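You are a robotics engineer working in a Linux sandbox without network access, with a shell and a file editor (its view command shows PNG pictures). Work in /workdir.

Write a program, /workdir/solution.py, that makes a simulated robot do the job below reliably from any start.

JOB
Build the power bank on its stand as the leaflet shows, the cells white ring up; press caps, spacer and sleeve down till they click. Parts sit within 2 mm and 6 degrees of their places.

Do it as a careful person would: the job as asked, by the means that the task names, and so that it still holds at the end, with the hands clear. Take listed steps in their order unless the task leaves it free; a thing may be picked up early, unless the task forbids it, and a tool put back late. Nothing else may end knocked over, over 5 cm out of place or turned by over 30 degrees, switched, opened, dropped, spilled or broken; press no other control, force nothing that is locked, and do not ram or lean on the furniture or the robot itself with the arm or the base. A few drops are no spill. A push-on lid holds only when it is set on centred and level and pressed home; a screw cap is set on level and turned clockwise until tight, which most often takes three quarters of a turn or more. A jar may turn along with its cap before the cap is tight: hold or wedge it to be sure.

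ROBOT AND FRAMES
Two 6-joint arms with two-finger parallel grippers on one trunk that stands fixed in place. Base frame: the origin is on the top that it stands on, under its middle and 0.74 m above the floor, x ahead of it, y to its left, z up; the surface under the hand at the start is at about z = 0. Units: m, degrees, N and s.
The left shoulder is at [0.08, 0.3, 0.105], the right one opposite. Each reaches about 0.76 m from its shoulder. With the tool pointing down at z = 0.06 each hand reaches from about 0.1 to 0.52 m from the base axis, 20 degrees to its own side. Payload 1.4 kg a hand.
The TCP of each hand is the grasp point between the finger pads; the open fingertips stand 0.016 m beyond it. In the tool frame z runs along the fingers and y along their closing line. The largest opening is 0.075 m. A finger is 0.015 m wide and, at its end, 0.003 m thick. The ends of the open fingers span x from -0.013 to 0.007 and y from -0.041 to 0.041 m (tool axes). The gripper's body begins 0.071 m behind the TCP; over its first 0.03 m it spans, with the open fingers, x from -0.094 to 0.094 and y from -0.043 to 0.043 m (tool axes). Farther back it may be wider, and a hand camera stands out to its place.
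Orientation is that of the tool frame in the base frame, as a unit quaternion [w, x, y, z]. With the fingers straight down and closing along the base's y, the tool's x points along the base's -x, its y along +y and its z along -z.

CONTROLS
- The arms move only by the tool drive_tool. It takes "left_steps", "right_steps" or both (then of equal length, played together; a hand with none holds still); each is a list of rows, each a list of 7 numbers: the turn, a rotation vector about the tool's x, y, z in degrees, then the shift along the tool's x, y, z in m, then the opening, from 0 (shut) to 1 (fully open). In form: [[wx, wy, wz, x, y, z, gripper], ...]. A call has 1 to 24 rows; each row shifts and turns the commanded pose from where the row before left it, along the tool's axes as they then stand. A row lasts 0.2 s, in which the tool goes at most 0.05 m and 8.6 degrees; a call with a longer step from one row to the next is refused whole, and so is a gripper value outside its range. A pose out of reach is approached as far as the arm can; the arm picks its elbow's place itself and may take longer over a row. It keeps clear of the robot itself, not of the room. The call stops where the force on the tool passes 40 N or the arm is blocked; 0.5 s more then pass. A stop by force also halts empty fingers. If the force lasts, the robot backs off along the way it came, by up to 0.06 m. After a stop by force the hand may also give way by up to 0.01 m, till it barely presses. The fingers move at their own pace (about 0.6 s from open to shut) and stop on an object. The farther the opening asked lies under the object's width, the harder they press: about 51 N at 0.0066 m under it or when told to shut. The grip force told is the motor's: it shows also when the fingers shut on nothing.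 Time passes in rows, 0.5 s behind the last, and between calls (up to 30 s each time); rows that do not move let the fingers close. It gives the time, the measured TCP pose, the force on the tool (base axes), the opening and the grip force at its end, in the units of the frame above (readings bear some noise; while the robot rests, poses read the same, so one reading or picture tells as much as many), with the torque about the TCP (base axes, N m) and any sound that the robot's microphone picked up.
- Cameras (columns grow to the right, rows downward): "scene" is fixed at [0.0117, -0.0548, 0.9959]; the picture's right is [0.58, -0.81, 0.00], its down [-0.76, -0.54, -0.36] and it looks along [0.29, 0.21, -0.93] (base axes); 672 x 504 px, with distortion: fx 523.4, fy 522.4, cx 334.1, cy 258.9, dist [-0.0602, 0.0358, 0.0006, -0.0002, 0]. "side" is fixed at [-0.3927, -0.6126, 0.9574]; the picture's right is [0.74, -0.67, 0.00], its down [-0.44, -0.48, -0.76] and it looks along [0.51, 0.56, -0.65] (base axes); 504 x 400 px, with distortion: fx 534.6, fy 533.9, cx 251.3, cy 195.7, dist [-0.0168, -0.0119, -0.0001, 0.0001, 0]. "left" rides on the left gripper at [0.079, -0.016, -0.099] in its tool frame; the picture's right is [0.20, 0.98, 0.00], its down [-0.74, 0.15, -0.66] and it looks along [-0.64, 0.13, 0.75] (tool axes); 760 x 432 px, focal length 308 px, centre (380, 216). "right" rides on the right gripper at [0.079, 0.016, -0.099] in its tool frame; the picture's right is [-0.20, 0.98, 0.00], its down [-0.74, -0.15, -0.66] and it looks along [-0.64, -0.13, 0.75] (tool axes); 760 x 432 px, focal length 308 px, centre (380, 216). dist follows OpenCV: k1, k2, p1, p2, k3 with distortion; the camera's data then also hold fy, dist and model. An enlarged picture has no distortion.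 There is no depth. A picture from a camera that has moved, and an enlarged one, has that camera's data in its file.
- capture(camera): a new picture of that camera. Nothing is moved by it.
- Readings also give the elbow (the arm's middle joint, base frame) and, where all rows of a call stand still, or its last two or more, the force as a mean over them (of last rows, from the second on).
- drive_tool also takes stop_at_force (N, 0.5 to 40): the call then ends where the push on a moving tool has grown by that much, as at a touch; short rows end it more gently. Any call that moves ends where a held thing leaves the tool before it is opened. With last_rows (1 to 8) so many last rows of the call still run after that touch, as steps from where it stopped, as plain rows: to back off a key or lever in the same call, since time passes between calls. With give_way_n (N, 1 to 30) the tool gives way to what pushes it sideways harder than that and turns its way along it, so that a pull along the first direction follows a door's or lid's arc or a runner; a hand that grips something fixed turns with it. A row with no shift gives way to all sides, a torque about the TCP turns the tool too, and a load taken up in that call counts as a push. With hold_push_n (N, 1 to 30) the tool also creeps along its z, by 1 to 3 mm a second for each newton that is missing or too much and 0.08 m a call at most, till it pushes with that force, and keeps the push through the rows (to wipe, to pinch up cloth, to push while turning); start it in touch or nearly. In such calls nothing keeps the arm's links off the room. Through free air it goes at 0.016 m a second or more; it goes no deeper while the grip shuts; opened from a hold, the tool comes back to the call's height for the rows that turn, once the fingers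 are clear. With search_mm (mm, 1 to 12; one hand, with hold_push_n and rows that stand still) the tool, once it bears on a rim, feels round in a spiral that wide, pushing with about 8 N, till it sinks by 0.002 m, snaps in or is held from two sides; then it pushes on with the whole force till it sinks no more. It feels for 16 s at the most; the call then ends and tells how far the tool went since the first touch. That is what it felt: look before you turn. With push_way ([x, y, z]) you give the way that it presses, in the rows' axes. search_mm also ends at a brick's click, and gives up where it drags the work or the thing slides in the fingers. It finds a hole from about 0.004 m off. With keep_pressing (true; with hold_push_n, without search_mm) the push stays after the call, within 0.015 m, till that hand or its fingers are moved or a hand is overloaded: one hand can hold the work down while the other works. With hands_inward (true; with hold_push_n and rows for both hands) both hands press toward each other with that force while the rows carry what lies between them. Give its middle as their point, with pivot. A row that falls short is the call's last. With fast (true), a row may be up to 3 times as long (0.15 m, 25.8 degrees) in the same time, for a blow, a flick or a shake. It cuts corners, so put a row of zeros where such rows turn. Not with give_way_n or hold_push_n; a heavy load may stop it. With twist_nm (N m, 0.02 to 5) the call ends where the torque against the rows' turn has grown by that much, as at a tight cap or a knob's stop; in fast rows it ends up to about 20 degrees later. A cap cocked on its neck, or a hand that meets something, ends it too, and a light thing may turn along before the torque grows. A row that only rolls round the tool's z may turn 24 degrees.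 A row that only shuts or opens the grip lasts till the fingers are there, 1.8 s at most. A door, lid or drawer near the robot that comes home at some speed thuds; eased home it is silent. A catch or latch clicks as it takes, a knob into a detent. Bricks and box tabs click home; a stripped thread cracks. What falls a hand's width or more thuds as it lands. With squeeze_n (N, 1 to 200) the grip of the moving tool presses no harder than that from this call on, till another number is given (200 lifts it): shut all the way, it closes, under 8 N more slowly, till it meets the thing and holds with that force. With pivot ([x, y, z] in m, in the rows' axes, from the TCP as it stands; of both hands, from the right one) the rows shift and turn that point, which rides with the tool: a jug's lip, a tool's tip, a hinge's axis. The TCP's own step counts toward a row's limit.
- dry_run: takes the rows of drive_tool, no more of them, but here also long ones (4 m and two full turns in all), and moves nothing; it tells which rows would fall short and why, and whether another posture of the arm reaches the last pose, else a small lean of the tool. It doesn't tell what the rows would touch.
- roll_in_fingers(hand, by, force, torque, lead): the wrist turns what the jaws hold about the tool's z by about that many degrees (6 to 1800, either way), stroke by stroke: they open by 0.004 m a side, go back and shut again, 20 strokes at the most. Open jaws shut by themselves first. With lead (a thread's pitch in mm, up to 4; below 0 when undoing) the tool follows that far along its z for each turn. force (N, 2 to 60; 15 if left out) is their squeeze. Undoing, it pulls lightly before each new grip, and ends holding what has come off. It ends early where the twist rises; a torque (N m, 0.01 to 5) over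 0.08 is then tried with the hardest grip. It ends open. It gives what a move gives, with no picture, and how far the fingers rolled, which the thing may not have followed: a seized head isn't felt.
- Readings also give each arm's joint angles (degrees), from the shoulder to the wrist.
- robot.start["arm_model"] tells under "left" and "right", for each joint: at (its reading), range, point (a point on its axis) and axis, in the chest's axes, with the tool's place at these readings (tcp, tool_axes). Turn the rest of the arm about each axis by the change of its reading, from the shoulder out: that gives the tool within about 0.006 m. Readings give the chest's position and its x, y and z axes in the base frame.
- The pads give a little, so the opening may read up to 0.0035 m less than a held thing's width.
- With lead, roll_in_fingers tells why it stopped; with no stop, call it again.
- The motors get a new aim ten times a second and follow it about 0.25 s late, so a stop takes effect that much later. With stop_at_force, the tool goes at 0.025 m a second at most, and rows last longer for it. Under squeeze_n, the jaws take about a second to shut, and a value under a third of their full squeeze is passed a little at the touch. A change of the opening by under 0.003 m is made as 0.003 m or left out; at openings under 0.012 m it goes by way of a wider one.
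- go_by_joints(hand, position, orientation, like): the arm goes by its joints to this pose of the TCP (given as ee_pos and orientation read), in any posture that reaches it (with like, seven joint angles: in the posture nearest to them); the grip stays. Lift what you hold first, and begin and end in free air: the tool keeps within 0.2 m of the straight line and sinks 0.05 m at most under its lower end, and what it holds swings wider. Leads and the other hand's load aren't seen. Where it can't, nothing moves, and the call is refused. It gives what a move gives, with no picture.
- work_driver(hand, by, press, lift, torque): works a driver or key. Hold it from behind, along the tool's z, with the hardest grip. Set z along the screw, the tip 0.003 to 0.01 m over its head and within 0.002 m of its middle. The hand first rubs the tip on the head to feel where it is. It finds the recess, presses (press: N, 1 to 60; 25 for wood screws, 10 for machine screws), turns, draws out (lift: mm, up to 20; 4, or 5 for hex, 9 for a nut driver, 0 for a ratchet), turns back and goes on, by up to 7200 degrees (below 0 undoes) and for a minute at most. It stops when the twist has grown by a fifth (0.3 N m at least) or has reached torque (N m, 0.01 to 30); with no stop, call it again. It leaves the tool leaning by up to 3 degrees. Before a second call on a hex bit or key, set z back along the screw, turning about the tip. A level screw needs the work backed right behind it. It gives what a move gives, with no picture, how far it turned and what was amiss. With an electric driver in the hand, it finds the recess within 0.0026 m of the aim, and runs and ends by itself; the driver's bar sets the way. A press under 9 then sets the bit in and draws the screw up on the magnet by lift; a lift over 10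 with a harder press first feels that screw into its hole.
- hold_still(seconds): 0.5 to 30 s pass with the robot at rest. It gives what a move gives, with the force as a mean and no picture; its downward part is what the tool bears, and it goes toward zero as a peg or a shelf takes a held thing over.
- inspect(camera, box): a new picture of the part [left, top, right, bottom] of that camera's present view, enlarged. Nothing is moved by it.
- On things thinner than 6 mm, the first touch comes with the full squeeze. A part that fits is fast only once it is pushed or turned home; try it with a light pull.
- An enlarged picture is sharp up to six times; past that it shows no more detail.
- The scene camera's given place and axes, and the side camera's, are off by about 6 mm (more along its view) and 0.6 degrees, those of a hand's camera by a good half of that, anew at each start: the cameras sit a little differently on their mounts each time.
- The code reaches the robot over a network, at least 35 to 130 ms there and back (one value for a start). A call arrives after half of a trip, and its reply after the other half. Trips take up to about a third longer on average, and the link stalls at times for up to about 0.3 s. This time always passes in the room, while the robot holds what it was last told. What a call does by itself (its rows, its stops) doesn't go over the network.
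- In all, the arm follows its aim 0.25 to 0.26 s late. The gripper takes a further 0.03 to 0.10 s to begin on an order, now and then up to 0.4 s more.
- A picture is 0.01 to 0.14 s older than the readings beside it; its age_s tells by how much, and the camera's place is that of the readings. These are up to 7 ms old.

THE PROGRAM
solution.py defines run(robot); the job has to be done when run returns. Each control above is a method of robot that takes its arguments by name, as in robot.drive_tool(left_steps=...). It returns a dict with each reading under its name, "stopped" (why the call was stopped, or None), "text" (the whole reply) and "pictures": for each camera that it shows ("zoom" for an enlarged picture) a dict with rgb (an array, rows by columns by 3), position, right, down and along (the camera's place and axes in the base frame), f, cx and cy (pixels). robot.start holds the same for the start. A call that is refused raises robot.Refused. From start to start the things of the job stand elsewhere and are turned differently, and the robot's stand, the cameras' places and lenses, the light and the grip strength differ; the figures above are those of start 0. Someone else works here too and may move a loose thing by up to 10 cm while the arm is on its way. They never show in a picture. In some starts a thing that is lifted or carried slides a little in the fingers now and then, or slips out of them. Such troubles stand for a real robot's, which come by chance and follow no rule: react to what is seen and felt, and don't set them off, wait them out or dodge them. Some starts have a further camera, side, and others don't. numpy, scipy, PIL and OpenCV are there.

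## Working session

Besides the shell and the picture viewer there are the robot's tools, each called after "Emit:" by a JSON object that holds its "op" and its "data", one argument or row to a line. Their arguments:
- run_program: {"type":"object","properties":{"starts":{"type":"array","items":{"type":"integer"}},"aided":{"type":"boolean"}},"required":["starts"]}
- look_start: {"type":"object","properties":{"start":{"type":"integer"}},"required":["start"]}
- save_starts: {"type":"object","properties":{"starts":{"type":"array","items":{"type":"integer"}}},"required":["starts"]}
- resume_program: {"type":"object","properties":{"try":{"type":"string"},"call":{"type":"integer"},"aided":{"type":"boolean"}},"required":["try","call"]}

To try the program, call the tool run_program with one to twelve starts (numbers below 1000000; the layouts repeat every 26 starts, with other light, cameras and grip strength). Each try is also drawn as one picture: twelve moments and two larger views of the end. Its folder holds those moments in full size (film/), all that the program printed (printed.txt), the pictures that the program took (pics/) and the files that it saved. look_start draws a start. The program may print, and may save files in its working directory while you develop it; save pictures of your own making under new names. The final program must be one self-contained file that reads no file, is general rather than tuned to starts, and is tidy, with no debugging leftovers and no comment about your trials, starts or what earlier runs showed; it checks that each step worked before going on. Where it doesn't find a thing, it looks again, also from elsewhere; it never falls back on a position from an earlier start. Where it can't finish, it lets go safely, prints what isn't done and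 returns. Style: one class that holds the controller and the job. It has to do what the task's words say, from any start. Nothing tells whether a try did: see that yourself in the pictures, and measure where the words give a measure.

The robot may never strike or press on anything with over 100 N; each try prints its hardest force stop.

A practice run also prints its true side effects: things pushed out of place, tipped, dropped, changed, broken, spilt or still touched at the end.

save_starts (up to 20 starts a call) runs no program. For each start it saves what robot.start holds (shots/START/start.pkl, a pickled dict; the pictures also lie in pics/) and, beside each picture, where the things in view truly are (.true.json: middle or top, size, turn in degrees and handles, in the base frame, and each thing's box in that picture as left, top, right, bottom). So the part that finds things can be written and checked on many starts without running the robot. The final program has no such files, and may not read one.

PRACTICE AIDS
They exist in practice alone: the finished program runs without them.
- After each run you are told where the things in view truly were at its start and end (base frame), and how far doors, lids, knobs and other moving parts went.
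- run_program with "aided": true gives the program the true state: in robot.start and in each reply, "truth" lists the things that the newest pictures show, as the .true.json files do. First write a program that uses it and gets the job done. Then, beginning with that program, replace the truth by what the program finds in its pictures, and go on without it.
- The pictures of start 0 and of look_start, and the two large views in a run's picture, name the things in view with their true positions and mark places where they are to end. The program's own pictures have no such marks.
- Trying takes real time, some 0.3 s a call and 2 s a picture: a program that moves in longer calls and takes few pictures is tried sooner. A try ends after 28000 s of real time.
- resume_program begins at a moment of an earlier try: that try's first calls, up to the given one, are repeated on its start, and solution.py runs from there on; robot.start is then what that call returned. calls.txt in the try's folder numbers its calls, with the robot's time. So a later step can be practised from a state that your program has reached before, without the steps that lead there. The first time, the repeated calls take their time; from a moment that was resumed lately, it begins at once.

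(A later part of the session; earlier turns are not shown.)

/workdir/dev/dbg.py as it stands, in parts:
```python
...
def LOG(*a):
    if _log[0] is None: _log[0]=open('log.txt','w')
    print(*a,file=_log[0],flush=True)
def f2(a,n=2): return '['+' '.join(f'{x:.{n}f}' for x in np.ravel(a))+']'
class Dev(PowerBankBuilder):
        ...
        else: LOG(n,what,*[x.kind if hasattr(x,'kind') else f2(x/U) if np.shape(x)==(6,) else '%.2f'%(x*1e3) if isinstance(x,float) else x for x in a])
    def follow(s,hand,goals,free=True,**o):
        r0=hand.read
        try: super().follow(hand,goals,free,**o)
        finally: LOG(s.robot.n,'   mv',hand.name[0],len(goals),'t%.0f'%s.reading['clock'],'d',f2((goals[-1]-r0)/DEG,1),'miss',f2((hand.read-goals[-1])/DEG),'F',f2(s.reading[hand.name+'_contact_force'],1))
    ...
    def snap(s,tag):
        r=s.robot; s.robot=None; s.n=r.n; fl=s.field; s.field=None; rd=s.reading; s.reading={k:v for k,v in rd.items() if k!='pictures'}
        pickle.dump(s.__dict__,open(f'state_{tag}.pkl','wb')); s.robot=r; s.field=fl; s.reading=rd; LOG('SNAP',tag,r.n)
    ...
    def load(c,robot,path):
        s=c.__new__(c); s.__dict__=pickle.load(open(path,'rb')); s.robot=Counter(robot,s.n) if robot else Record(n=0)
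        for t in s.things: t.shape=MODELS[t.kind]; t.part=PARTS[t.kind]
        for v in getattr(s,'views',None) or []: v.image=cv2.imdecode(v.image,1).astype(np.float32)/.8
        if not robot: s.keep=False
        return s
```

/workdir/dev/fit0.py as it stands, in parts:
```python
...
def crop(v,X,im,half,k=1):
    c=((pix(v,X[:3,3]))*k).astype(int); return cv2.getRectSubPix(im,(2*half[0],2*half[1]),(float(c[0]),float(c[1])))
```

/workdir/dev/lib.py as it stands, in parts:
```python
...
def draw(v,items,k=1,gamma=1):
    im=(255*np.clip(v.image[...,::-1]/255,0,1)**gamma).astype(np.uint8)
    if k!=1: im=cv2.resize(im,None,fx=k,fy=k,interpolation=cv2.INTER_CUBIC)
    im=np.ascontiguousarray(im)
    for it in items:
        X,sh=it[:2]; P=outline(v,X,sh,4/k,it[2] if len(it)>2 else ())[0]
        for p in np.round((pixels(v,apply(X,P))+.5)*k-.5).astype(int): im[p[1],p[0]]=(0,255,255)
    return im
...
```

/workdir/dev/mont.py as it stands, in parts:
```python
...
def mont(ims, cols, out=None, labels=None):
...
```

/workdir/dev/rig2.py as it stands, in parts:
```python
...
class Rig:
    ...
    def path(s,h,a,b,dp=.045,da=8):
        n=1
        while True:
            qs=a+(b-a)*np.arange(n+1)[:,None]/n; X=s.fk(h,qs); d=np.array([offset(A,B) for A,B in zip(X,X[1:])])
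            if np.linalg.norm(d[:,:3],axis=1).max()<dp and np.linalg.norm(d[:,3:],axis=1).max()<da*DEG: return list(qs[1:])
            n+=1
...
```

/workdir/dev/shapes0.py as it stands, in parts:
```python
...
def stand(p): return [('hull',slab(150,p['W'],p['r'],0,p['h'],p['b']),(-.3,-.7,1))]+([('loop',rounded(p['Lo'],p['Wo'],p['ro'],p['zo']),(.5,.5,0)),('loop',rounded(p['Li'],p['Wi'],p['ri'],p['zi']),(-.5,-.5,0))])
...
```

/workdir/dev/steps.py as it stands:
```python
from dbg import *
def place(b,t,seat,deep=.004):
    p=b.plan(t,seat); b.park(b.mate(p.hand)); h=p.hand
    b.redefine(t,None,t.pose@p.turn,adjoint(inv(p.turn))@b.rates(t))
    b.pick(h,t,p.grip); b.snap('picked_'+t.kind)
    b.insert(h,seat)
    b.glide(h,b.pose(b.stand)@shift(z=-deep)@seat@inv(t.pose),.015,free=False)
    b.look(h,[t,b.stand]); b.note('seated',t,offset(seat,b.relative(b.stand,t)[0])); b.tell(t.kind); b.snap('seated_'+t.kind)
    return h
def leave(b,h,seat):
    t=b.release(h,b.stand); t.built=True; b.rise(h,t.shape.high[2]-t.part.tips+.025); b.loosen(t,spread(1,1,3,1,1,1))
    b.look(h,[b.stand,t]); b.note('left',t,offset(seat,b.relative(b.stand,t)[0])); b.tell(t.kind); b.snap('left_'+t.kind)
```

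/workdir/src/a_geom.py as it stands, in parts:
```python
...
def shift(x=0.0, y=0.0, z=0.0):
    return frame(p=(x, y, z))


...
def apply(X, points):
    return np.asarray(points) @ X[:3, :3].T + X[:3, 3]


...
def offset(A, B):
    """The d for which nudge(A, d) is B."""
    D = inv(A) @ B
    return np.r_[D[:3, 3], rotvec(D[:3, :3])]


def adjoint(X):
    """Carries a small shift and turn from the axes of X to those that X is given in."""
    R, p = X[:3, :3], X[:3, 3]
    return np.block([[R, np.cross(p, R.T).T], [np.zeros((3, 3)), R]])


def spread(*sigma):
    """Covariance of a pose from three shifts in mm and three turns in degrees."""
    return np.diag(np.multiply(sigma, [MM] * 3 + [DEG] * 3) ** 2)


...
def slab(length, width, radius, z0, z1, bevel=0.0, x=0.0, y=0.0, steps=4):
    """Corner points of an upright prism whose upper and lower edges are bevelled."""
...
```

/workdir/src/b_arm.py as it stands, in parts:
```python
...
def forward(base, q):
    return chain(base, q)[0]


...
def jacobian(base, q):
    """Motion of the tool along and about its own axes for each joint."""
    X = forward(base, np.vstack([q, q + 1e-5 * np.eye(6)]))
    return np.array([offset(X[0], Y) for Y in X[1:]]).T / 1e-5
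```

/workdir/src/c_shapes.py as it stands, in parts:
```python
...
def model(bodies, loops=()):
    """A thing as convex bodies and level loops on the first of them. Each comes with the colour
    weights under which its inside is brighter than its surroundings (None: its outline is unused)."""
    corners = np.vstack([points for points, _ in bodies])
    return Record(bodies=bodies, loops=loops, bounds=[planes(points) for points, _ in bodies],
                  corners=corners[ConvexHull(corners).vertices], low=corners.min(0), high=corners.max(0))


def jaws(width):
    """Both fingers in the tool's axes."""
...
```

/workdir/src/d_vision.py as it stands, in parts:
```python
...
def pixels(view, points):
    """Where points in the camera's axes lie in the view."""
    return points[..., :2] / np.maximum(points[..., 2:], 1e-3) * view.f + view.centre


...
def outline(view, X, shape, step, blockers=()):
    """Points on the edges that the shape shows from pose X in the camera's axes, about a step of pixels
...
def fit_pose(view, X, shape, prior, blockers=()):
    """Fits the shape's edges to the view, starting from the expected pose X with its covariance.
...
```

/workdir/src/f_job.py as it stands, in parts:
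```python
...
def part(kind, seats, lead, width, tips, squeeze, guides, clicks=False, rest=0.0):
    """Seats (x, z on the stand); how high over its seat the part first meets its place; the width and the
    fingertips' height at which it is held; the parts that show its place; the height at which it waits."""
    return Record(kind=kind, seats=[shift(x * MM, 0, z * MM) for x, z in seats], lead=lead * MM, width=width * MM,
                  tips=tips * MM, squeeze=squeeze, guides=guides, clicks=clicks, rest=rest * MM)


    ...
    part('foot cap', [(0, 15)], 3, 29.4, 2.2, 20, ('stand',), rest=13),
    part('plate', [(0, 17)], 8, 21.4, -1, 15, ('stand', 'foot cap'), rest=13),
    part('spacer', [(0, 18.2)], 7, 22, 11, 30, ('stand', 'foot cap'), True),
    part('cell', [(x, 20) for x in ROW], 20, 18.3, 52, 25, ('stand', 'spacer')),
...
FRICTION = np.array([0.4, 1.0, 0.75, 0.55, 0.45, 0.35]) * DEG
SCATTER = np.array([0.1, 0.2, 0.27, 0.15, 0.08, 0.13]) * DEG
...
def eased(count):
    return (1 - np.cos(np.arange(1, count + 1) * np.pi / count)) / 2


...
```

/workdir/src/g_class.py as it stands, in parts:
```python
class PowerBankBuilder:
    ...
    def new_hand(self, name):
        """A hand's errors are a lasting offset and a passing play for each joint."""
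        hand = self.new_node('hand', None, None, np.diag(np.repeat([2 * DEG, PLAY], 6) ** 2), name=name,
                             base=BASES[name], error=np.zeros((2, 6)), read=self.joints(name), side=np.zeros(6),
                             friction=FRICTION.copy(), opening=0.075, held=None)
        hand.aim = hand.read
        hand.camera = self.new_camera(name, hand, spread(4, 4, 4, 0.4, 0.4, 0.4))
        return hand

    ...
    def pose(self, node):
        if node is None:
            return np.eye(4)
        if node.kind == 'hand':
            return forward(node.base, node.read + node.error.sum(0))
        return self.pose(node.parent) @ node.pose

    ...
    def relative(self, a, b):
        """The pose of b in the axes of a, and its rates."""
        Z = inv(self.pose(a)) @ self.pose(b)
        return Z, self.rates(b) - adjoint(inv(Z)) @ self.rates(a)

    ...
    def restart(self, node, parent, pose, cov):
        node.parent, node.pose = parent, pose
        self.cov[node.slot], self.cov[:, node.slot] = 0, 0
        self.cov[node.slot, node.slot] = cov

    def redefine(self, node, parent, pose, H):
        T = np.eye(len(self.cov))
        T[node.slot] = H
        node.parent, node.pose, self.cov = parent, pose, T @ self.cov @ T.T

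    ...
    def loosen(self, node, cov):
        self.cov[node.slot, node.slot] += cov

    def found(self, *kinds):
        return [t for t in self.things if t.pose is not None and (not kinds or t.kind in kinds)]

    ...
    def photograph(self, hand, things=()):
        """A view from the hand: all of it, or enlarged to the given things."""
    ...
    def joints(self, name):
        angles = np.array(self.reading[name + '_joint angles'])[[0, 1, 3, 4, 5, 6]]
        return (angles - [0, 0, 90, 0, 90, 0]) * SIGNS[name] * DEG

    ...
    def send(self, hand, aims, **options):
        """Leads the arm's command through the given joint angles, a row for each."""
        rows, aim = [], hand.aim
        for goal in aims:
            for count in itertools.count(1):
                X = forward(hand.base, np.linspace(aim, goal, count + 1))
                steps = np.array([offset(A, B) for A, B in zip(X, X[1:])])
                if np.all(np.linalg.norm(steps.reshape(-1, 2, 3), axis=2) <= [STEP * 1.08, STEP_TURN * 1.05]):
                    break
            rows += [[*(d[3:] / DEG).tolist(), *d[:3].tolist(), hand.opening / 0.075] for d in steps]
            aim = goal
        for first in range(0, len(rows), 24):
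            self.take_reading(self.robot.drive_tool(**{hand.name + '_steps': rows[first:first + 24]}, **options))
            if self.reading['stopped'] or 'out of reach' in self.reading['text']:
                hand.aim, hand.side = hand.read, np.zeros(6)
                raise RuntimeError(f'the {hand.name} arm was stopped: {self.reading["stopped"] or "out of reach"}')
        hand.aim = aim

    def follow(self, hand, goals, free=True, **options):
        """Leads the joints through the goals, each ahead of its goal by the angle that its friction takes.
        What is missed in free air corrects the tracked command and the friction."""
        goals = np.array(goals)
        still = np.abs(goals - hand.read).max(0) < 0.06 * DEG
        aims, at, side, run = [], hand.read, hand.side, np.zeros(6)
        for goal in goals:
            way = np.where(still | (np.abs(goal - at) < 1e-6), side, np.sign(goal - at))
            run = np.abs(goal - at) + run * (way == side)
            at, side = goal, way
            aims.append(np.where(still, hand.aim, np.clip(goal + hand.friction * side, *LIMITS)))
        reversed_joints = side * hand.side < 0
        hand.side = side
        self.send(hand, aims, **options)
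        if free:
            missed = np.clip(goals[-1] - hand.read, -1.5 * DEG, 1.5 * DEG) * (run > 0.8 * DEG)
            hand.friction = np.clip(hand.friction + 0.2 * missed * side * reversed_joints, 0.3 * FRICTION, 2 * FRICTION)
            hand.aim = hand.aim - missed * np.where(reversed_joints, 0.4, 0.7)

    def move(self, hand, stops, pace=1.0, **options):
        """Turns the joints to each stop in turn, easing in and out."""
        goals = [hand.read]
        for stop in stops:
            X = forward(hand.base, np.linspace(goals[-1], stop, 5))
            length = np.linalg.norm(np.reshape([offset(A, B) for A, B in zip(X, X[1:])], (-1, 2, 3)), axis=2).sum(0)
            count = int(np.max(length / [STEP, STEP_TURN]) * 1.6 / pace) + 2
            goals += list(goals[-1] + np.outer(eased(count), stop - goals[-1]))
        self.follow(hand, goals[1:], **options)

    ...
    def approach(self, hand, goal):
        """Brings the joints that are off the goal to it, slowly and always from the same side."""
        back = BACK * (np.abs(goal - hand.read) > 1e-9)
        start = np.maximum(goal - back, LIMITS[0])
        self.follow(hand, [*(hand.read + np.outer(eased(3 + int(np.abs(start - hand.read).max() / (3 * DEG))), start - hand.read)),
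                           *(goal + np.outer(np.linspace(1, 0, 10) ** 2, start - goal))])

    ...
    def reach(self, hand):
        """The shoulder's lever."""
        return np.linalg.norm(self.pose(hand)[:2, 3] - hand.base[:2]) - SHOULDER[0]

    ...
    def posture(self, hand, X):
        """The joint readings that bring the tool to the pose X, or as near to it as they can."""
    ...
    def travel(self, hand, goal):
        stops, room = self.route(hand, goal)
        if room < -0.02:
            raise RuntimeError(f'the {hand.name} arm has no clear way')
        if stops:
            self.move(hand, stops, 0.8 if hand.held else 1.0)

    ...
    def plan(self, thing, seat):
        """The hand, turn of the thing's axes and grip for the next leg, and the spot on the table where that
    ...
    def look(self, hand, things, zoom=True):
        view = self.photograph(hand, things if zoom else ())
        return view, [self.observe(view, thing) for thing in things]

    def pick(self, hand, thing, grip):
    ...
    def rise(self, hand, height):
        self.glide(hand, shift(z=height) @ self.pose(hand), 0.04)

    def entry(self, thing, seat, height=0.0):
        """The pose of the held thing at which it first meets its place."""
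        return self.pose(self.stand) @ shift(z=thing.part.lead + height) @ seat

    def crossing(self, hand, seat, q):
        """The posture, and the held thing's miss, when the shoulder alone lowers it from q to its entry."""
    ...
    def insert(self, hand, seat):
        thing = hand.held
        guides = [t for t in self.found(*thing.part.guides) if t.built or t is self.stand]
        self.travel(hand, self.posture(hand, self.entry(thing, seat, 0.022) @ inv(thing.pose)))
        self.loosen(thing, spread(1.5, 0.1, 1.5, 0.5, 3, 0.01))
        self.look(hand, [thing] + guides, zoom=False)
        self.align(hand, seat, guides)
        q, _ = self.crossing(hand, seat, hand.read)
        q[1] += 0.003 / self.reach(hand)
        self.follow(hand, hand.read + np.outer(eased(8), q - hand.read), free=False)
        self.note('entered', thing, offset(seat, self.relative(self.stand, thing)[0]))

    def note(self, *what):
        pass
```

```bash
cd /workdir; sed -n '/SNAP survey/,$p' runs/020_start0/log.txt | cut -c1-150
```

```text
SNAP survey 34
34 PLAN foot cap [212 357 13] left lean 0 cost 0.3 
34 route right 0.0 [45 -7 13 -60 -8 13 -60 -8 13]
35    mv r 22 t35 d [-104.7 -0.8 -0.6 0.4 -0.2 -0.0] miss [0.00 -0.72 -0.04 0.36 -1.00 -1.10] F [0.3 0.5 -0.4]
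35 route left 0.0 [-46 -8 12 30 -15 40 30 -15 40]
36    mv l 23 t40 d [76.0 -7.2 27.4 -16.1 -0.6 -32.5] miss [0.41 -0.33 0.26 -0.26 -0.11 0.69] F [1.7 1.2 0.5]
37 observe foot cap left f307 OK m1.00 s1.00 [-1.5 -0.3 0.6 0.0 0.2 0.2]
38    mv l 4 t42 d [-0.6 1.4 3.9 -4.8 0.1 -1.1] miss [0.21 0.80 0.08 -0.01 0.01 0.06] F [-0.7 0.7 0.8]
39 observe foot cap left f539 OK m1.00 s1.00 [-0.3 -0.3 0.8 0.0 -0.0 -0.2]
40    mv l 7 t44 d [-0.3 0.8 3.3 -4.9 -0.0 -0.0] miss [-0.15 0.50 -0.30 0.02 0.12 -0.37] F [-0.4 0.4 0.6]
40 lowered [-0.70 -0.94 0.06 -0.22 0.10 -0.19]
41 width foot cap 28.60
42    mv l 6 t47 d [0.0 -2.0 -4.5 6.5 -0.0 0.0] miss [0.20 0.09 0.50 -0.39 0.00 -0.00] F [0.1 -0.3 -1.5]
SNAP picked_foot cap 42
42 route left 0.0 [30 -14 43 -34 12 11 -34 13 16]
43    mv l 18 t51 d [-64.0 26.7 -27.1 0.3 -0.0 -8.4] miss [0.33 0.06 -0.02 0.34 0.01 -0.12] F [0.4 1.7 0.6]
44 observe foot cap left f307 OK m0.92 s0.81 [0.1 0.2 -0.1 -0.1 0.5 -0.3]
44 observe stand left f307 OK m0.78 s0.47 [-2.8 0.1 1.0 -0.1 0.3 -0.1]
45    mv l 15 t55 d [-0.8 -1.0 4.1 -5.3 0.2 -0.5] miss [-0.13 -0.29 0.25 0.24 0.17 -0.01] F [-0.8 0.2 0.2]
46 observe foot cap left f424 OK m0.90 s0.80 [-0.0 -0.2 0.4 0.2 -0.0 0.0]
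46 observe stand left f424 OK m0.69 s0.46 [1.9 0.1 0.5 -0.3 -0.2 0.3]
46 align foot cap [-3.86 1.33 -0.00 0.66 0.33 -0.40] 4.20
47    mv l 13 t59 d [0.4 0.0 0.0 -0.7 0.0 0.0] miss [-0.25 0.30 0.10 -0.45 0.10 0.30] F [0.5 -0.2 0.6]
48 observe foot cap left f424 OK m0.82 s0.81 [0.1 0.1 -0.1 -0.1 -0.1 0.0]
48 observe stand left f424 OK m0.70 s0.47 [-0.1 0.1 -0.0 -0.3 0.0 0.1]
48 align foot cap [0.78 -1.67 0.00 -0.18 -0.82 -0.63] 2.32
49    mv l 13 t62 d [0.4 0.0 0.0 0.4 -0.4 -0.2] miss [0.17 0.10 0.00 -0.03 -0.16 0.31] F [-0.7 -0.5 -0.1]
50 observe foot cap left f424 OK m0.71 s0.80 [0.0 0.0 0.1 -0.1 -0.0 -0.1]
50 observe stand left f424 OK m0.70 s0.48 [0.4 0.4 -0.2 -0.2 -0.0 0.1]
50 align foot cap [0.10 0.13 0.00 -0.27 0.00 -0.21] 0.32
51    mv l 8 t64 d [0.0 1.9 0.0 0.0 0.0 0.0] miss [0.10 -0.55 0.00 0.10 0.00 0.00] F [-0.1 -0.9 3.0]
51 entered foot cap [0.09 0.90 2.58 -0.14 0.15 -0.10]
52    mv l 4 t66 d [-0.2 0.4 0.5 -1.0 0.2 -0.3] miss [-0.06 -0.43 -0.44 0.79 -0.10 0.14] F [0.8 0.0 5.4]
53 observe foot cap left f409 OK m0.61 s0.80 [0.1 0.0 0.1 -0.0 -0.0 -0.0]
53 observe stand left f409 OK m0.66 s0.53 [-0.8 -0.8 -0.5 -0.2 -0.0 -0.1]
53 seated foot cap [0.28 0.60 2.52 -0.10 -0.04 -0.05]
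   TRUE foot cap [0.0 0.0 22.0] [0.016, 0.027] yaw 0.0 tilt 1
SNAP seated_foot cap 53
55    mv l 7 t69 d [0.0 -2.0 -5.3 7.3 0.0 0.0] miss [-0.00 0.81 -0.54 0.33 0.30 -0.40] F [-0.6 0.0 -0.8]
56 observe stand left f463 OK m0.67 s0.59 [0.2 -0.3 0.8 -0.2 -0.1 0.1]
56 observe foot cap left f463 OK m0.85 s0.87 [-3.5 -2.6 11.1 -0.1 0.4 0.1]
56 left foot cap [-3.09 -1.94 13.25 0.01 0.20 0.03]
   TRUE foot cap [0.0 0.0 20.0] [0.015, 0.025] yaw 0.0 tilt 0
SNAP left_foot cap 56
56 PLAN plate [263 332 14] left lean 0 cost 0.0 
56 route left 0.0 [-34 12 15 19 -7 35 19 -7 35]
57    mv l 12 t73 d [52.7 -19.0 19.8 -1.5 -0.2 -1.7] miss [-0.20 -0.74 -0.19 0.53 -0.21 -0.44] F [0.8 1.3 -0.2]
58 observe plate left f307 OK m0.99 s1.00 [-0.6 0.0 0.3 -0.0 0.0 0.3]
59    mv l 4 t74 d [0.2 2.0 4.0 -5.6 0.2 0.2] miss [-0.10 0.15 0.09 0.10 -0.10 -0.05] F [0.5 -0.7 0.4]
60 observe plate left f592 OK m0.94 s1.00 [0.0 0.3 -0.2 0.1 -0.1 -0.1]
61    mv l 6 t76 d [0.1 1.2 2.6 -4.2 0.2 0.1] miss [0.21 0.40 -0.03 -0.22 -0.18 0.12] F [0.9 0.3 -0.3]
61 lowered [-0.55 -0.19 1.21 0.01 0.25 -0.09]
62    mv l 13 t79 d [0.0 -0.4 0.0 0.0 0.0 0.0] miss [0.00 -0.03 0.50 -0.60 0.20 0.20] F [0.2 -0.8 1.1]
62 lowered [-1.02 0.31 2.12 0.23 -0.24 0.11]
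63    mv l 13 t82 d [0.0 -0.7 0.0 0.0 0.0 0.0] miss [0.00 0.06 0.10 0.00 0.00 0.00] F [-0.7 -0.2 0.9]
63 lowered [-1.18 0.15 0.56 0.59 -0.59 0.11]
64 width plate 20.60
65    mv l 6 t86 d [0.0 -2.1 -4.2 6.3 -0.0 0.0] miss [-0.00 -0.12 0.11 -0.09 0.00 -0.00] F [-0.5 -0.5 -1.2]
SNAP picked_plate 65
65 route left 0.0 [19 -7 38 -34 12 17 -34 12 17]
66    mv l 15 t90 d [-53.0 18.5 -21.2 3.4 0.2 2.1] miss [0.31 0.40 -0.20 0.19 -0.01 0.12] F [-1.6 0.6 -0.5]
67 observe plate left f307 OK m0.97 s0.80 [-0.5 -0.2 0.1 0.4 0.3 0.0]
67 observe stand left f307 OK m0.97 s0.39 [-0.7 -0.2 0.3 -0.1 0.0 -0.2]
67 observe foot cap left f307 OK m1.00 s0.51 [-0.1 -0.1 -0.1 -0.4 -0.0 -0.3]
68    mv l 15 t94 d [-0.4 -1.1 4.1 -5.5 -0.0 0.1] miss [-0.03 -0.42 0.31 -0.22 0.21 -0.02] F [0.0 -0.3 1.0]
69 observe plate left f439 NO None
69 observe stand left f439 OK m0.75 s0.42 [2.9 0.8 -0.3 -0.1 -0.1 0.4]
69 observe foot cap left f439 OK m0.71 s0.69 [0.1 0.1 -0.4 -0.0 -0.2 0.1]
69 align plate [-2.78 -0.05 -0.00 0.07 -0.05 -0.43] 2.80
70    mv l 13 t97 d [0.4 0.0 0.0 -0.4 0.0 0.0] miss [0.00 0.30 0.40 0.08 0.00 0.20] F [-0.3 -0.1 0.9]
71 observe plate left f432 NO None
71 observe stand left f432 OK m0.77 s0.46 [-1.1 0.3 -0.3 -0.0 0.1 0.1]
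71 observe foot cap left f432 OK m0.86 s0.74 [-0.6 0.2 -0.2 -1.0 -0.1 0.0]
71 align plate [-0.06 1.61 0.00 -0.13 -0.35 -0.12] 1.70
72    mv l 13 t100 d [0.0 0.0 0.0 -0.2 -0.3 -0.2] miss [0.00 0.00 0.20 -0.07 -0.38 -0.03] F [-0.1 0.9 1.1]
73 observe plate left f430 NO None
73 observe stand left f430 OK m0.83 s0.43 [0.3 -0.2 0.3 -0.1 0.0 0.0]
73 observe foot cap left f430 OK m0.86 s0.70 [-0.4 0.0 -0.1 -0.8 -0.0 -0.1]
73 align plate [-1.46 -0.13 0.00 -0.71 -0.04 0.08] 1.47
74    mv l 13 t104 d [0.0 -0.6 0.0 -0.2 0.3 0.0] miss [0.00 -0.11 0.00 -0.31 0.15 0.10] F [-0.1 0.6 0.3]
75 observe plate left f440 NO m1.00 s0.06 [-0.0 0.1 -0.3 0.3 -0.4 -0.0]
75 observe stand left f440 OK m0.84 s0.43 [0.2 -0.1 0.0 -0.1 0.0 0.0]
75 observe foot cap left f440 OK m0.90 s0.70 [-0.3 0.0 0.0 -0.8 -0.0 -0.0]
75 align plate [1.33 -0.48 -0.00 -0.71 -0.83 -0.03] 1.42
76    mv l 13 t107 d [0.0 0.0 0.0 0.3 -0.2 0.0] miss [0.00 0.30 0.00 0.11 0.08 0.10] F [-0.6 0.5 -0.6]
77 observe plate left f436 NO None
77 observe stand left f436 OK m0.85 s0.43 [0.4 -0.1 0.1 -0.1 -0.0 0.0]
77 observe foot cap left f436 OK m0.84 s0.74 [-0.2 0.1 0.0 -0.1 -0.1 -0.0]
77 align plate [-0.37 0.67 0.00 -0.45 -0.41 -0.12] 0.85
78    mv l 13 t110 d [0.0 0.0 0.0 -0.1 0.0 -0.3] miss [0.00 0.00 0.10 -0.18 0.20 -0.15] F [0.2 -0.1 0.7]
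79 observe plate left f436 NO None
79 observe stand left f436 OK m0.84 s0.43 [-0.2 0.3 -0.1 -0.1 0.0 -0.0]
79 observe foot cap left f436 OK m0.86 s0.74 [-0.2 -0.0 -0.2 0.3 -0.1 -0.1]
79 align plate [1.03 -0.06 0.00 -0.54 -0.83 0.30] 1.07
80    mv l 13 t114 d [0.0 0.0 0.0 0.1 -0.3 0.2] miss [0.00 0.00 0.00 0.36 0.15 0.06] F [-1.4 0.0 0.4]
81 observe plate left f435 NO None
81 observe stand left f435 OK m0.85 s0.43 [-0.2 -0.0 0.2 -0.0 0.1 -0.0]
81 observe foot cap left f435 OK m0.86 s0.74 [-0.3 0.1 0.1 -0.3 -0.0 -0.1]
81 align plate [-0.61 1.49 0.00 -0.21 -0.42 0.02] 1.63
82    mv l 13 t117 d [0.0 0.0 0.0 -0.3 -0.2 0.0] miss [0.10 0.10 0.00 -0.38 0.01 0.20] F [-0.3 -0.4 -0.1]
83 observe plate left f436 NO None
83 observe stand left f436 OK m0.83 s0.43 [0.6 0.1 0.0 -0.1 -0.0 0.1]
83 observe foot cap left f436 OK m0.89 s0.71 [-0.1 0.0 -0.1 0.1 -0.0 -0.0]
83 align plate [1.03 -0.68 0.00 -0.83 -0.72 -0.15] 1.30
84    mv l 13 t121 d [0.0 0.0 0.0 0.3 0.0 -0.3] miss [0.00 0.00 0.00 0.09 0.10 0.26] F [-1.1 -0.2 -0.6]
85 observe plate left f434 NO None
85 observe stand left f434 OK m0.85 s0.43 [-0.1 -0.2 0.2 -0.1 0.0 0.0]
85 observe foot cap left f434 OK m0.88 s0.74 [-0.2 0.0 0.0 -0.2 0.0 -0.0]
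85 align plate [0.16 0.86 0.00 -0.43 -0.54 -0.14] 0.98
86    mv l 13 t124 d [0.0 0.0 0.0 0.0 -0.1 -0.4] miss [0.00 0.00 0.00 0.20 -0.25 -0.28] F [0.0 -1.1 -0.2]
87 observe plate left f431 NO None
87 observe stand left f431 OK m0.83 s0.44 [0.0 -0.3 0.2 -0.1 0.1 0.0]
87 observe foot cap left f431 OK m0.88 s0.73 [-0.1 -0.1 -0.0 -0.0 0.0 -0.0]
87 align plate [-1.39 0.29 0.00 -0.49 -0.08 0.53] 1.55
88    mv l 13 t128 d [0.0 0.0 0.0 -0.3 0.2 0.5] miss [0.00 0.10 0.00 0.00 0.15 -0.07] F [0.1 0.0 0.6]
89 observe plate left f433 NO None
89 observe stand left f433 OK m0.85 s0.43 [0.2 -0.2 0.0 -0.1 0.0 -0.0]
89 observe foot cap left f433 OK m0.86 s0.74 [-0.0 -0.0 -0.2 0.0 0.0 -0.0]
89 align plate [0.10 0.40 0.00 -0.50 -0.52 0.15] 0.52
90    mv l 8 t130 d [0.0 1.8 0.0 0.0 0.0 0.0] miss [-0.20 -1.13 -0.20 0.30 0.00 0.10] F [-1.1 0.5 6.8]
90 entered plate [-0.25 -0.52 11.14 -0.78 -0.82 -0.15]
91    mv l 5 t132 d [0.1 1.5 -0.1 -0.4 0.0 -0.0] miss [0.09 -1.55 0.05 0.26 -0.00 0.13] F [-1.3 0.3 7.3]
92 observe plate left f428 NO None
92 observe stand left f428 OK m0.85 s0.43 [0.3 -0.2 -0.3 -0.1 0.0 -0.0]
92 seated plate [0.61 0.07 11.36 -0.83 -0.88 -0.05]
   TRUE plate [-1.0 0.2 28.0] [0.026, 0.031] yaw 0.0 tilt 1
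SNAP seated_plate 92
94    mv l 6 t135 d [0.0 -1.7 -4.8 6.5 -0.0 0.0] miss [-0.10 0.58 0.23 0.40 0.50 0.10] F [-0.1 0.3 -1.7]
95 observe stand left f468 OK m0.85 s0.48 [-0.6 0.0 0.5 -0.1 0.0 -0.1]
95 observe plate left f468 NO None
95 left plate [0.62 0.08 11.33 -0.81 -0.87 -0.03]
   TRUE plate [1.0 -0.2 22.0] [0.02, 0.023] yaw 1.0 tilt 0
SNAP left_plate 95
```

```bash
cd /workdir; export OMP_NUM_THREADS=1; cat > dev/show.py <<'E'
from ana import *
def loadobs(run):
    O=[]
    with open(glob.glob(f'/workdir/runs/{run}*/obs.pkl')[0] if '/' not in run else run+'/obs.pkl','rb') as f:
        while True:
            try: O.append(pickle.load(f))
            except EOFError: break
    d=os.path.dirname(f.name)
    for o in O: o['dir']=d
    return O
def oview(o): return Record(image=cv2.imread(o['dir']+'/view%03d.jpg'%o['id'])[...,::-1].astype(np.float32)/.8,f=o['f'],centre=o['centre'])
def oblock(o): return [(Y,MODELS[k] if isinstance(k,str) else jaws(k),g) for Y,k,g in o['blockers']]
def show(run,ns,cols=2,k=1,gamma=.7,lines=True,out='/workdir/v/a.png',crop=None):
    O=loadobs(run); ims=[]
    for n in ns:
        L=[o for o in O if o['n']==n and o['kind'] in MODELS]; v=oview(L[0]); L=[o for o in L if o['id']==L[0]['id']]
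        im=draw(v,[],k,gamma)
        for o in L if lines else []:
            X=o['fit'].pose if o['fit'] else o['Z']; P=outline(v,X,MODELS[o['kind']],5/k,oblock(o))[0]
            for p in np.round((pixels(v,apply(X,P))+.5)*k-.5).astype(int): im[p[1],p[0]]=(0,255,255) if o['good'] else (0,0,255)
        if crop: im=im[int(crop[1]*k):int(crop[3]*k),int(crop[0]*k):int(crop[2]*k)]
        ims.append(im)
    mont(ims,cols,out,ns)
if __name__=='__main__':
    a=sys.argv; show(a[1],[int(x) for x in a[2].split(',')],**eval('dict(%s)'%(a[3] if len(a)>3 else '')))
E
python3 dev/show.py 020_start0 46,53,56,95
```

```text
(no output)
```

View /workdir/v/a.png

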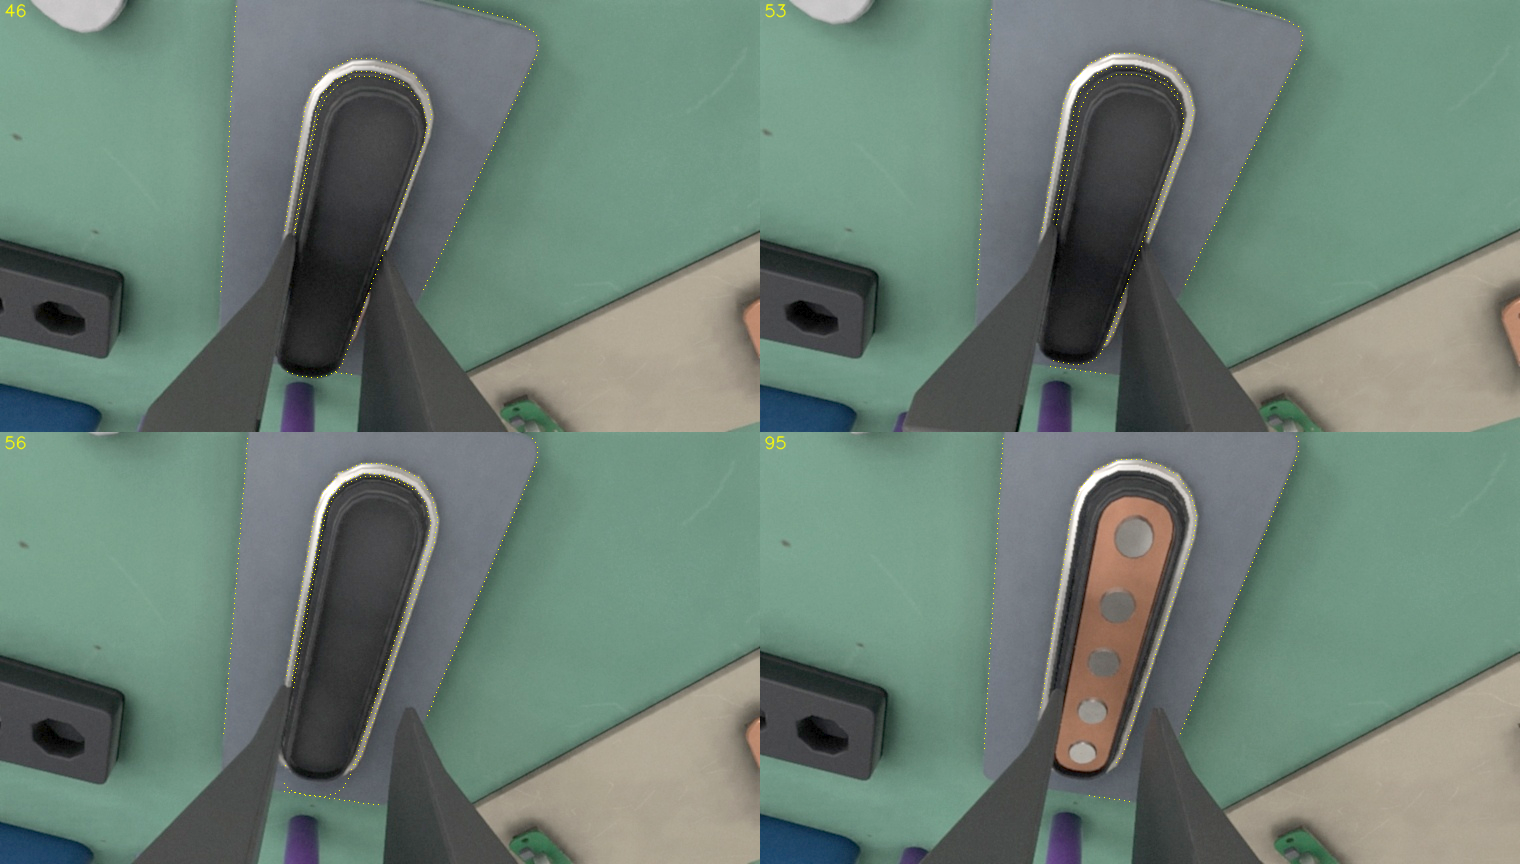

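```bash
cd /workdir; export OMP_NUM_THREADS=1; python3 - <<'E'
p='/workdir/src/g_class.py'; s=open(p).read()
a=s.index("    def follow(self"); b=s.index("    def move(self")
s=s[:a]+'''    def follow(self, hand, goals, scatter=2.0, **options):
        """Leads each joint through the goals, ahead of them by the angle that its friction takes. What is
        missed at the end corrects the tracked command and the friction, unless scatter is None (in touch)."""
        goals = np.array(goals)
        still = np.abs(goals - hand.read).max(0) < 0.06 * DEG
        aims, at, side, run, total = [], hand.read, np.zeros(6), np.zeros(6), 0
        for goal in goals:
            way = np.where(still | (np.abs(goal - at) < 1e-6), side, np.sign(goal - at))
            run, total = np.abs(goal - at) + run * (way == side), total + np.abs(goal - at).max()
            at, side = goal, way
            aims.append(np.clip(goal + hand.friction * side, *LIMITS))
        self.send(hand, aims, **options)
        hand.lag_cov += np.diag([0.2 * DEG, 0.12 * DEG]) ** 2 * total
        if scatter:
            rates = np.c_[np.ones(6), side] * (run > 0.8 * DEG)[:, None]
            PH = np.einsum('jab,jb->ja', hand.lag_cov, rates)
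            gain = PH / (np.sum(PH * rates, 1) + (scatter * SCATTER) ** 2)[:, None]
            change = gain * np.clip(goals[-1] - hand.read, -2 * DEG, 2 * DEG)[:, None]
            hand.lag_cov -= gain[:, :, None] * PH[:, None]
            hand.aim = hand.aim - change[:, 0]
            hand.friction = np.clip(hand.friction + change[:, 1], 0.3 * FRICTION, 2 * FRICTION)

'''+s[b:]
s=s.replace("read=self.joints(name), side=np.zeros(6),\n                             friction=FRICTION.copy(),","read=self.joints(name),\n                             friction=FRICTION, lag_cov=np.tile(np.diag([0.5 * DEG, 0.15 * DEG]) ** 2, (6, 1, 1)),")
s=s.replace("hand.aim, hand.side = hand.read, np.zeros(6)","hand.aim, hand.lag_cov[:, 0, 0] = hand.read, DEG ** 2")
s=s.replace("start - goal))])","start - goal))], 1.0)")
s=s.replace("free=False","scatter=None")
open(p,'w').write(s)
p='/workdir/dev/dbg.py'; s=open(p).read()
s=s.replace("def follow(s,hand,goals,free=True,**o):","def follow(s,hand,goals,scatter=2.,**o):").replace("super().follow(hand,goals,free,**o)","super().follow(hand,goals,scatter,**o)")
s=s.replace("        for v in getattr(s,'views'","""        for h in s.hands:
            if not hasattr(h,'lag_cov'): h.lag_cov=np.tile(np.diag([0.3 * DEG, 0.15 * DEG]) ** 2, (6, 1, 1))
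        for v in getattr(s,'views'""")
open(p,'w').write(s)
p='/workdir/dev/steps.py'; s=open(p).read()
s=s.replace("free=False","scatter=None").replace("b.look(h,[b.stand,t]); b.note('left'","b.restart(t,b.stand,seat,spread(.5,.5,1,.5,.5,.5)); b.look(h,[b.stand]+[t]*(t.kind!='foot cap')); b.note('left'")
s+='''
def probe(b,h,seat,guides,n,r,rng,yaw=0):
    t=h.held
    for i in range(n):
        a=rng.uniform(0,2*np.pi); d=r*(.3+.7*rng.uniform()); S=shift(d*np.cos(a),d*np.sin(a))@seat
        goal=b.posture(h,b.entry(t,S)@inv(t.pose)); goal[1]-=.008/b.reach(h); b.approach(h,goal); b.look(h,[t]+guides)
        q,miss=b.crossing(h,seat,h.read); q[1]+=.007/b.reach(h); up=h.read.copy()
        b.follow(h,h.read+np.outer(eased(10),q-h.read),None); b.look(h,[t]+guides)
        o=offset(seat,b.relative(b.stand,t)[0]); LOG('PROBE',t.kind,f2(miss/U,1),'->',f2(o/U,1),'F',f2(b.reading[h.name+'_contact_force'],1))
        b.rise(h,t.part.lead-o[2]+.008)
'''
open(p,'w').write(s)
p='/workdir/src/f_job.py'; s=open(p).read()
s=s.replace("part('plate', [(0, 17)], 8, 21.4, -1, 15, ('stand', 'foot cap'), rest=13)","part('plate', [(0, 20)], 5, 21.4, -1, 15, ('stand',), rest=13)")
s=s.replace("part('spacer', [(0, 18.2)], 7, 22, 11, 30, ('stand', 'foot cap'), True)","part('spacer', [(0, 21.2)], 3.8, 22, 10, 30, ('stand',), True)")
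open(p,'w').write(s)
E
cat > solution.py <<'E'
import sys; sys.path.insert(0,'/workdir/dev')
from steps import *
def run(robot):
    b=Dev.load(robot,'/workdir/runs/020_start0/state_left_plate.pkl'); h=b.hands[0]
    for k in ('foot cap','plate'):
        t=b.found(k)[0]; b.restart(t,b.stand,t.part.seats[0],spread(.5,.5,.2,.1,.1,.5))
    t=b.found('plate')[0]; b.found('foot cap')[0].shape=model([(slab(113,29,12,0,4),None)])
    q0=h.read.copy(); out=[]
    for rep in range(2):
      for j in range(6):
        for sg in (1,-1):
            e=np.eye(6)[j]*sg*2*DEG; b.move(h,[q0-e,q0],.2)
            v=b.photograph(h,[b.stand]); Z=b.relative(h.camera,t)[0]; f=fit_pose(v,Z,t.shape,spread(2,2,2,1,1,1),v.fingers)
            Z=b.relative(h.camera,b.stand)[0]; g=fit_pose(v,Z,b.stand.shape,spread(2,2,2,1,1,1),v.fingers)
            out.append((j,sg,h.read.copy(),f,g))
    pickle.dump((out,h.error,h.camera.pose,b.pose(b.stand),b.pose(t)),open('back.pkl','wb'))
    b.look(h,[b.stand,t]); b.snap('back')
    t=b.found('spacer')[0]; seat=t.part.seats[0]
    p=b.plan(t,seat); h=p.hand
    b.redefine(t,None,t.pose@p.turn,adjoint(inv(p.turn))@b.rates(t))
    b.pick(h,t,p.grip); b.snap('picked')
    b.travel(h,b.posture(h,b.entry(t,seat,.022)@inv(t.pose))); b.loosen(t,spread(1.5, 0.1, 1.5, 0.5, 3, 0.01)); b.look(h,[t,b.stand],False); b.snap('over')
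    probe(b,h,seat,[b.stand],14,.002,np.random.default_rng(0)); b.snap('probed')
E
```

```text
(no output)
```

Emit:
{"op": "resume_program", "data": {
  "try": "020_start0",
  "call": 95,
  "aided": true
}}

```text
start 0: the program ran to its end; ended at 323 s after 129 calls; force stops 0; side effects: bank spacer is still touched; picture: runs/021_start0/film.png
truly, at the start (base frame, m): steel assembly stand middle [0.276, 0.114, 0.009], turned -171.0 degrees; copper contact plate middle [0.26, 0.334, 0.015], turned -116.0 degrees; purple round cell middle [0.047, 0.105, 0.033], turned 92.0 degrees; purple round cell middle [0.416, -0.122, 0.033], turned -12.0 degrees; purple round cell middle [0.447, 0.064, 0.033], turned 91.0 degrees; purple round cell middle [0.386, 0.137, 0.033], turned 151.0 degrees; purple round cell middle [0.454, 0.113, 0.033], turned 128.0 degrees; red cell bridge middle [0.466, 0.3, 0.008], turned -89.0 degrees; green charger board middle [0.361, 0.285, 0.018], turned -116.0 degrees; black foot cap middle [0.21, 0.358, 0.018], turned -116.0 degrees; white cell spacer middle [0.112, -0.001, 0.011], turned -58.0 degrees; blue metal sleeve middle [0.455, -0.024, 0.043], turned -94.0 degrees; grey top cap middle [0.205, -0.016, 0.004], turned -119.0 degrees; orange dust cap middle [0.258, -0.11, 0.005], turned 24.0 degrees; orange dust cap middle [0.125, 0.169, 0.005], turned -95.0 degrees; teal phone back middle [0.324, -0.39, 0.031], turned -90.0 degrees
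truly, at the end (base frame, m): steel assembly stand middle [0.276, 0.114, 0.009], turned -171.0 degrees; copper contact plate middle [0.276, 0.114, 0.022], turned -171.0 degrees; purple round cell middle [0.047, 0.105, 0.033], turned 92.0 degrees; purple round cell middle [0.416, -0.122, 0.033], turned -12.0 degrees; purple round cell middle [0.447, 0.064, 0.033], turned 91.0 degrees; purple round cell middle [0.386, 0.137, 0.033], turned 151.0 degrees; purple round cell middle [0.454, 0.113, 0.033], turned 128.0 degrees; red cell bridge middle [0.466, 0.3, 0.008], turned -89.0 degrees; green charger board middle [0.361, 0.285, 0.018], turned -116.0 degrees; black foot cap middle [0.276, 0.114, 0.02], turned -171.0 degrees; white cell spacer middle [0.28, 0.113, 0.038], turned 9.0 degrees; blue metal sleeve middle [0.455, -0.024, 0.043], turned -94.0 degrees; grey top cap middle [0.205, -0.016, 0.004], turned -119.0 degrees; orange dust cap middle [0.258, -0.11, 0.005], turned 24.0 degrees; orange dust cap middle [0.125, 0.169, 0.005], turned -95.0 degrees; black cell holder middle [0.354, -0.045, 0.008], turned -90.0 degrees
```

```bash
cd /workdir; export OMP_NUM_THREADS=1; grep -E "PROBE|TEXT|SNAP|width|lowered|PLAN" runs/021_start0/log.txt | cut -c1-150; grep -A12 "SNAP over" runs/021_start0/log.txt | cut -c1-150; cat > /tmp/b.py <<'E'
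import sys; sys.path.insert(0,'/workdir/dev')
from ana import *
out,err,cam,St,Pl=pickle.load(open('/workdir/runs/021_start0/back.pkl','rb'))
base=BASES['left']
for j,sg,q,f,g in out:
    X=forward(base,q+err[0]); J=jacobian(base,q+err[0])
    # joint errors from plate + stand fits
    A=np.zeros((6,6)); y=np.zeros(6); D=[]
    for fit,W in((f,Pl),(g,St)):
        Z=inv(X@cam)@W; H=-adjoint(inv(Z))@adjoint(inv(cam))@J; A+=H.T@fit.information@H; y+=H.T@fit.information@offset(Z,fit.pose)
    d=np.linalg.solve(A+np.eye(6)/(1*DEG)**2,y); print(j+1,sg,f2(d/DEG),f2(J@d/U),round(f.match,2),round(g.match,2))
E
python3 /tmp/b.py
```

```text
SNAP back 144
144 PLAN spacer [109 -2 0] left lean 0 cost 0.0 
149 lowered [-0.54 -0.84 -1.17 0.28 -0.47 -0.08]
150 lowered [0.36 -0.45 0.70 0.12 -0.01 0.02]
151 width spacer 21.60
SNAP picked 152
SNAP over 154
PROBE spacer [-0.6 0.4 -0.0 0.3 -0.1 -0.1] -> [-0.9 -0.2 2.8 0.6 0.5 -0.1] F [-1.0 0.5 5.0]
PROBE spacer [-1.3 0.9 0.0 -0.0 0.5 -0.2] -> [-0.6 0.2 2.9 0.3 0.8 -0.2] F [-2.3 0.6 4.8]
PROBE spacer [0.5 -3.2 -0.0 0.0 -0.0 0.0] -> [0.6 -3.5 4.5 0.1 0.1 0.1] F [-1.9 0.7 5.7]
PROBE spacer [-0.7 -1.8 -0.0 -0.2 0.0 -0.1] -> [-0.7 -0.9 2.8 0.5 0.5 -0.1] F [-2.2 1.7 4.7]
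PROBE spacer [-2.1 -0.1 0.0 -0.1 0.0 -0.1] -> [-1.0 -0.6 2.7 0.3 0.2 -0.2] F [-2.0 1.7 4.2]
PROBE spacer [-0.7 -2.7 -0.0 0.1 0.1 -0.0] -> [-0.8 -3.0 4.8 0.2 0.1 0.0] F [-2.0 0.5 5.2]
PROBE spacer [-0.7 -1.5 -0.0 0.0 -0.0 -0.3] -> [-0.8 -0.8 2.8 0.6 0.4 -0.2] F [-2.3 1.7 4.1]
PROBE spacer [1.3 -2.3 -0.0 -0.2 -0.1 0.3] -> [1.2 -2.1 4.8 0.2 0.4 0.3] F [-2.8 1.8 5.9]
PROBE spacer [0.2 -2.4 -0.0 -0.1 -0.0 -0.3] -> [0.3 -2.6 4.7 0.1 0.3 -0.2] F [-2.7 1.0 6.8]
PROBE spacer [0.7 0.3 -0.0 -0.0 -0.1 -0.1] -> [0.2 0.3 2.8 0.3 0.3 -0.1] F [-0.9 0.7 4.3]
PROBE spacer [-0.2 0.4 0.0 0.1 0.1 -0.1] -> [-0.3 0.2 2.9 0.5 0.5 -0.0] F [-1.1 1.2 4.8]
PROBE spacer [-0.9 -2.6 -0.0 -0.4 -0.1 -0.1] -> [-1.0 -3.1 4.7 -0.1 0.3 -0.2] F [-1.9 1.4 4.8]
PROBE spacer [-0.4 -2.5 -0.0 -0.2 0.0 -0.2] -> [-0.0 -3.8 7.3 -0.2 0.1 -0.0] F [-0.2 2.1 6.4]
PROBE spacer [3.0 -0.8 -0.0 0.0 -0.1 0.2] -> [3.3 -1.8 7.4 -0.1 0.0 0.3] F [0.3 1.4 6.9]
SNAP probed 224
SNAP over 154
155    mv l 15 t220 d [-0.4 -0.3 3.7 -4.7 -0.0 -0.0] miss [-0.01 -0.15 0.15 0.12 0.33 0.05] F [-0.7 -0.7 0.4]
156 observe spacer left f417 OK m0.87 s0.78 [0.0 0.0 -0.1 0.1 -0.0 -0.0]
156 observe stand left f417 OK m0.80 s0.45 [-0.5 0.9 -0.9 0.2 0.0 -0.0]
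157    mv l 10 t223 d [0.0 3.3 0.0 0.0 0.0 0.0] miss [0.00 -0.74 -0.60 0.40 -0.30 0.00] F [-1.0 0.5 5.0]
158 observe spacer left f417 OK m0.85 s0.78 [0.0 0.0 -0.0 0.1 -0.0 -0.0]
158 observe stand left f417 OK m0.72 s0.50 [-0.3 -0.3 -0.4 -0.0 0.1 -0.1]
PROBE spacer [-0.6 0.4 -0.0 0.3 -0.1 -0.1] -> [-0.9 -0.2 2.8 0.6 0.5 -0.1] F [-1.0 0.5 5.0]
159    mv l 4 t224 d [0.0 -0.5 -1.5 2.0 -0.0 0.0] miss [0.00 -0.06 0.15 0.00 -0.10 0.00] F [1.4 0.6 -0.8]
160    mv l 14 t228 d [0.3 -1.8 1.8 -2.6 -0.0 0.2] miss [0.10 0.30 0.14 0.27 -0.30 0.25] F [-0.5 0.3 -0.2]
161 observe spacer left f417 OK m0.84 s0.78 [0.0 -0.0 -0.0 -0.0 -0.0 -0.0]
161 observe stand left f417 OK m0.77 s0.49 [0.1 0.5 -0.1 0.0 0.0 0.1]
162    mv l 10 t230 d [0.0 2.9 0.0 0.0 0.0 0.0] miss [-0.10 -0.77 -0.60 0.30 -0.10 0.00] F [-2.3 0.6 4.8]
1 1 [-0.85 1.57 -1.61 1.30 1.13 -0.42] [-0.35 -1.98 1.13 -1.67 0.15 0.43] 0.94 0.62
1 -1 [-0.59 1.56 -1.59 1.22 1.14 -0.36] [-1.58 -1.26 1.18 -1.63 0.08 0.24] 0.94 0.59
2 1 [-0.86 1.56 -1.66 1.28 1.21 -0.44] [-0.75 -2.13 0.91 -1.67 0.05 0.43] 0.94 0.6
2 -1 [-0.57 1.61 -1.56 1.19 1.10 -0.37] [-1.55 -1.23 1.49 -1.64 0.14 0.21] 0.94 0.59
3 1 [-0.75 1.54 -1.62 1.26 1.13 -0.34] [-0.95 -1.77 1.00 -1.62 0.10 0.42] 0.94 0.59
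3 -1 [-0.59 1.60 -1.60 1.23 1.18 -0.38] [-1.64 -1.18 1.38 -1.68 0.08 0.22] 0.94 0.58
4 1 [-0.85 1.59 -1.60 1.26 1.18 -0.45] [-0.57 -1.98 1.31 -1.70 0.11 0.41] 0.94 0.59
4 -1 [-0.56 1.59 -1.61 1.31 1.18 -0.42] [-1.54 -0.88 1.26 -1.74 0.13 0.14] 0.94 0.59
5 1 [-0.81 1.48 -1.55 1.22 1.02 -0.41] [-0.37 -2.13 0.93 -1.53 0.15 0.40] 0.94 0.67
5 -1 [-0.64 1.59 -1.62 1.32 1.20 -0.39] [-1.26 -1.09 1.25 -1.75 0.12 0.26] 0.93 0.56
6 1 [-0.72 1.61 -1.65 1.23 1.15 -0.40] [-1.24 -1.82 1.18 -1.65 0.08 0.33] 0.94 0.61
6 -1 [-0.51 1.56 -1.61 1.30 1.03 -0.33] [-1.47 -1.02 1.01 -1.60 0.22 0.19] 0.93 0.6
1 1 [-0.81 1.48 -1.58 1.32 1.18 -0.36] [-0.48 -1.59 0.86 -1.68 0.08 0.46] 0.94 0.64
1 -1 [-0.53 1.54 -1.59 1.29 1.02 -0.38] [-1.35 -1.10 1.00 -1.58 0.21 0.15] 0.94 0.62
2 1 [-0.49 1.62 -1.62 1.22 1.11 -0.29] [-1.99 -1.00 1.34 -1.64 0.12 0.20] 0.94 0.58
2 -1 [-0.79 1.60 -1.60 1.28 1.08 -0.43] [-0.49 -1.91 1.29 -1.65 0.21 0.37] 0.93 0.63
3 1 [-0.54 1.70 -1.71 1.25 1.21 -0.41] [-2.17 -1.21 1.41 -1.72 0.07 0.13] 0.93 0.59
3 -1 [-0.82 1.54 -1.59 1.30 1.07 -0.45] [-0.28 -2.00 1.02 -1.62 0.20 0.38] 0.95 0.59
4 1 [-0.58 1.65 -1.61 1.19 1.28 -0.43] [-1.94 -1.07 1.73 -1.77 0.03 0.15] 0.95 0.57
4 -1 [-0.78 1.52 -1.58 1.24 0.93 -0.45] [-0.38 -2.30 0.88 -1.47 0.22 0.34] 0.94 0.65
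5 1 [-0.59 1.61 -1.64 1.26 1.18 -0.38] [-1.68 -1.20 1.26 -1.69 0.09 0.21] 0.93 0.57
5 -1 [-0.75 1.63 -1.65 1.17 1.11 -0.42] [-1.23 -2.19 1.28 -1.59 0.08 0.34] 0.94 0.6
6 1 [-0.58 1.61 -1.63 1.25 1.24 -0.39] [-1.81 -1.03 1.37 -1.74 0.05 0.19] 0.94 0.57
6 -1 [-0.85 1.53 -1.61 1.21 0.96 -0.34] [-0.38 -2.53 0.84 -1.47 0.17 0.52] 0.94 0.65
```

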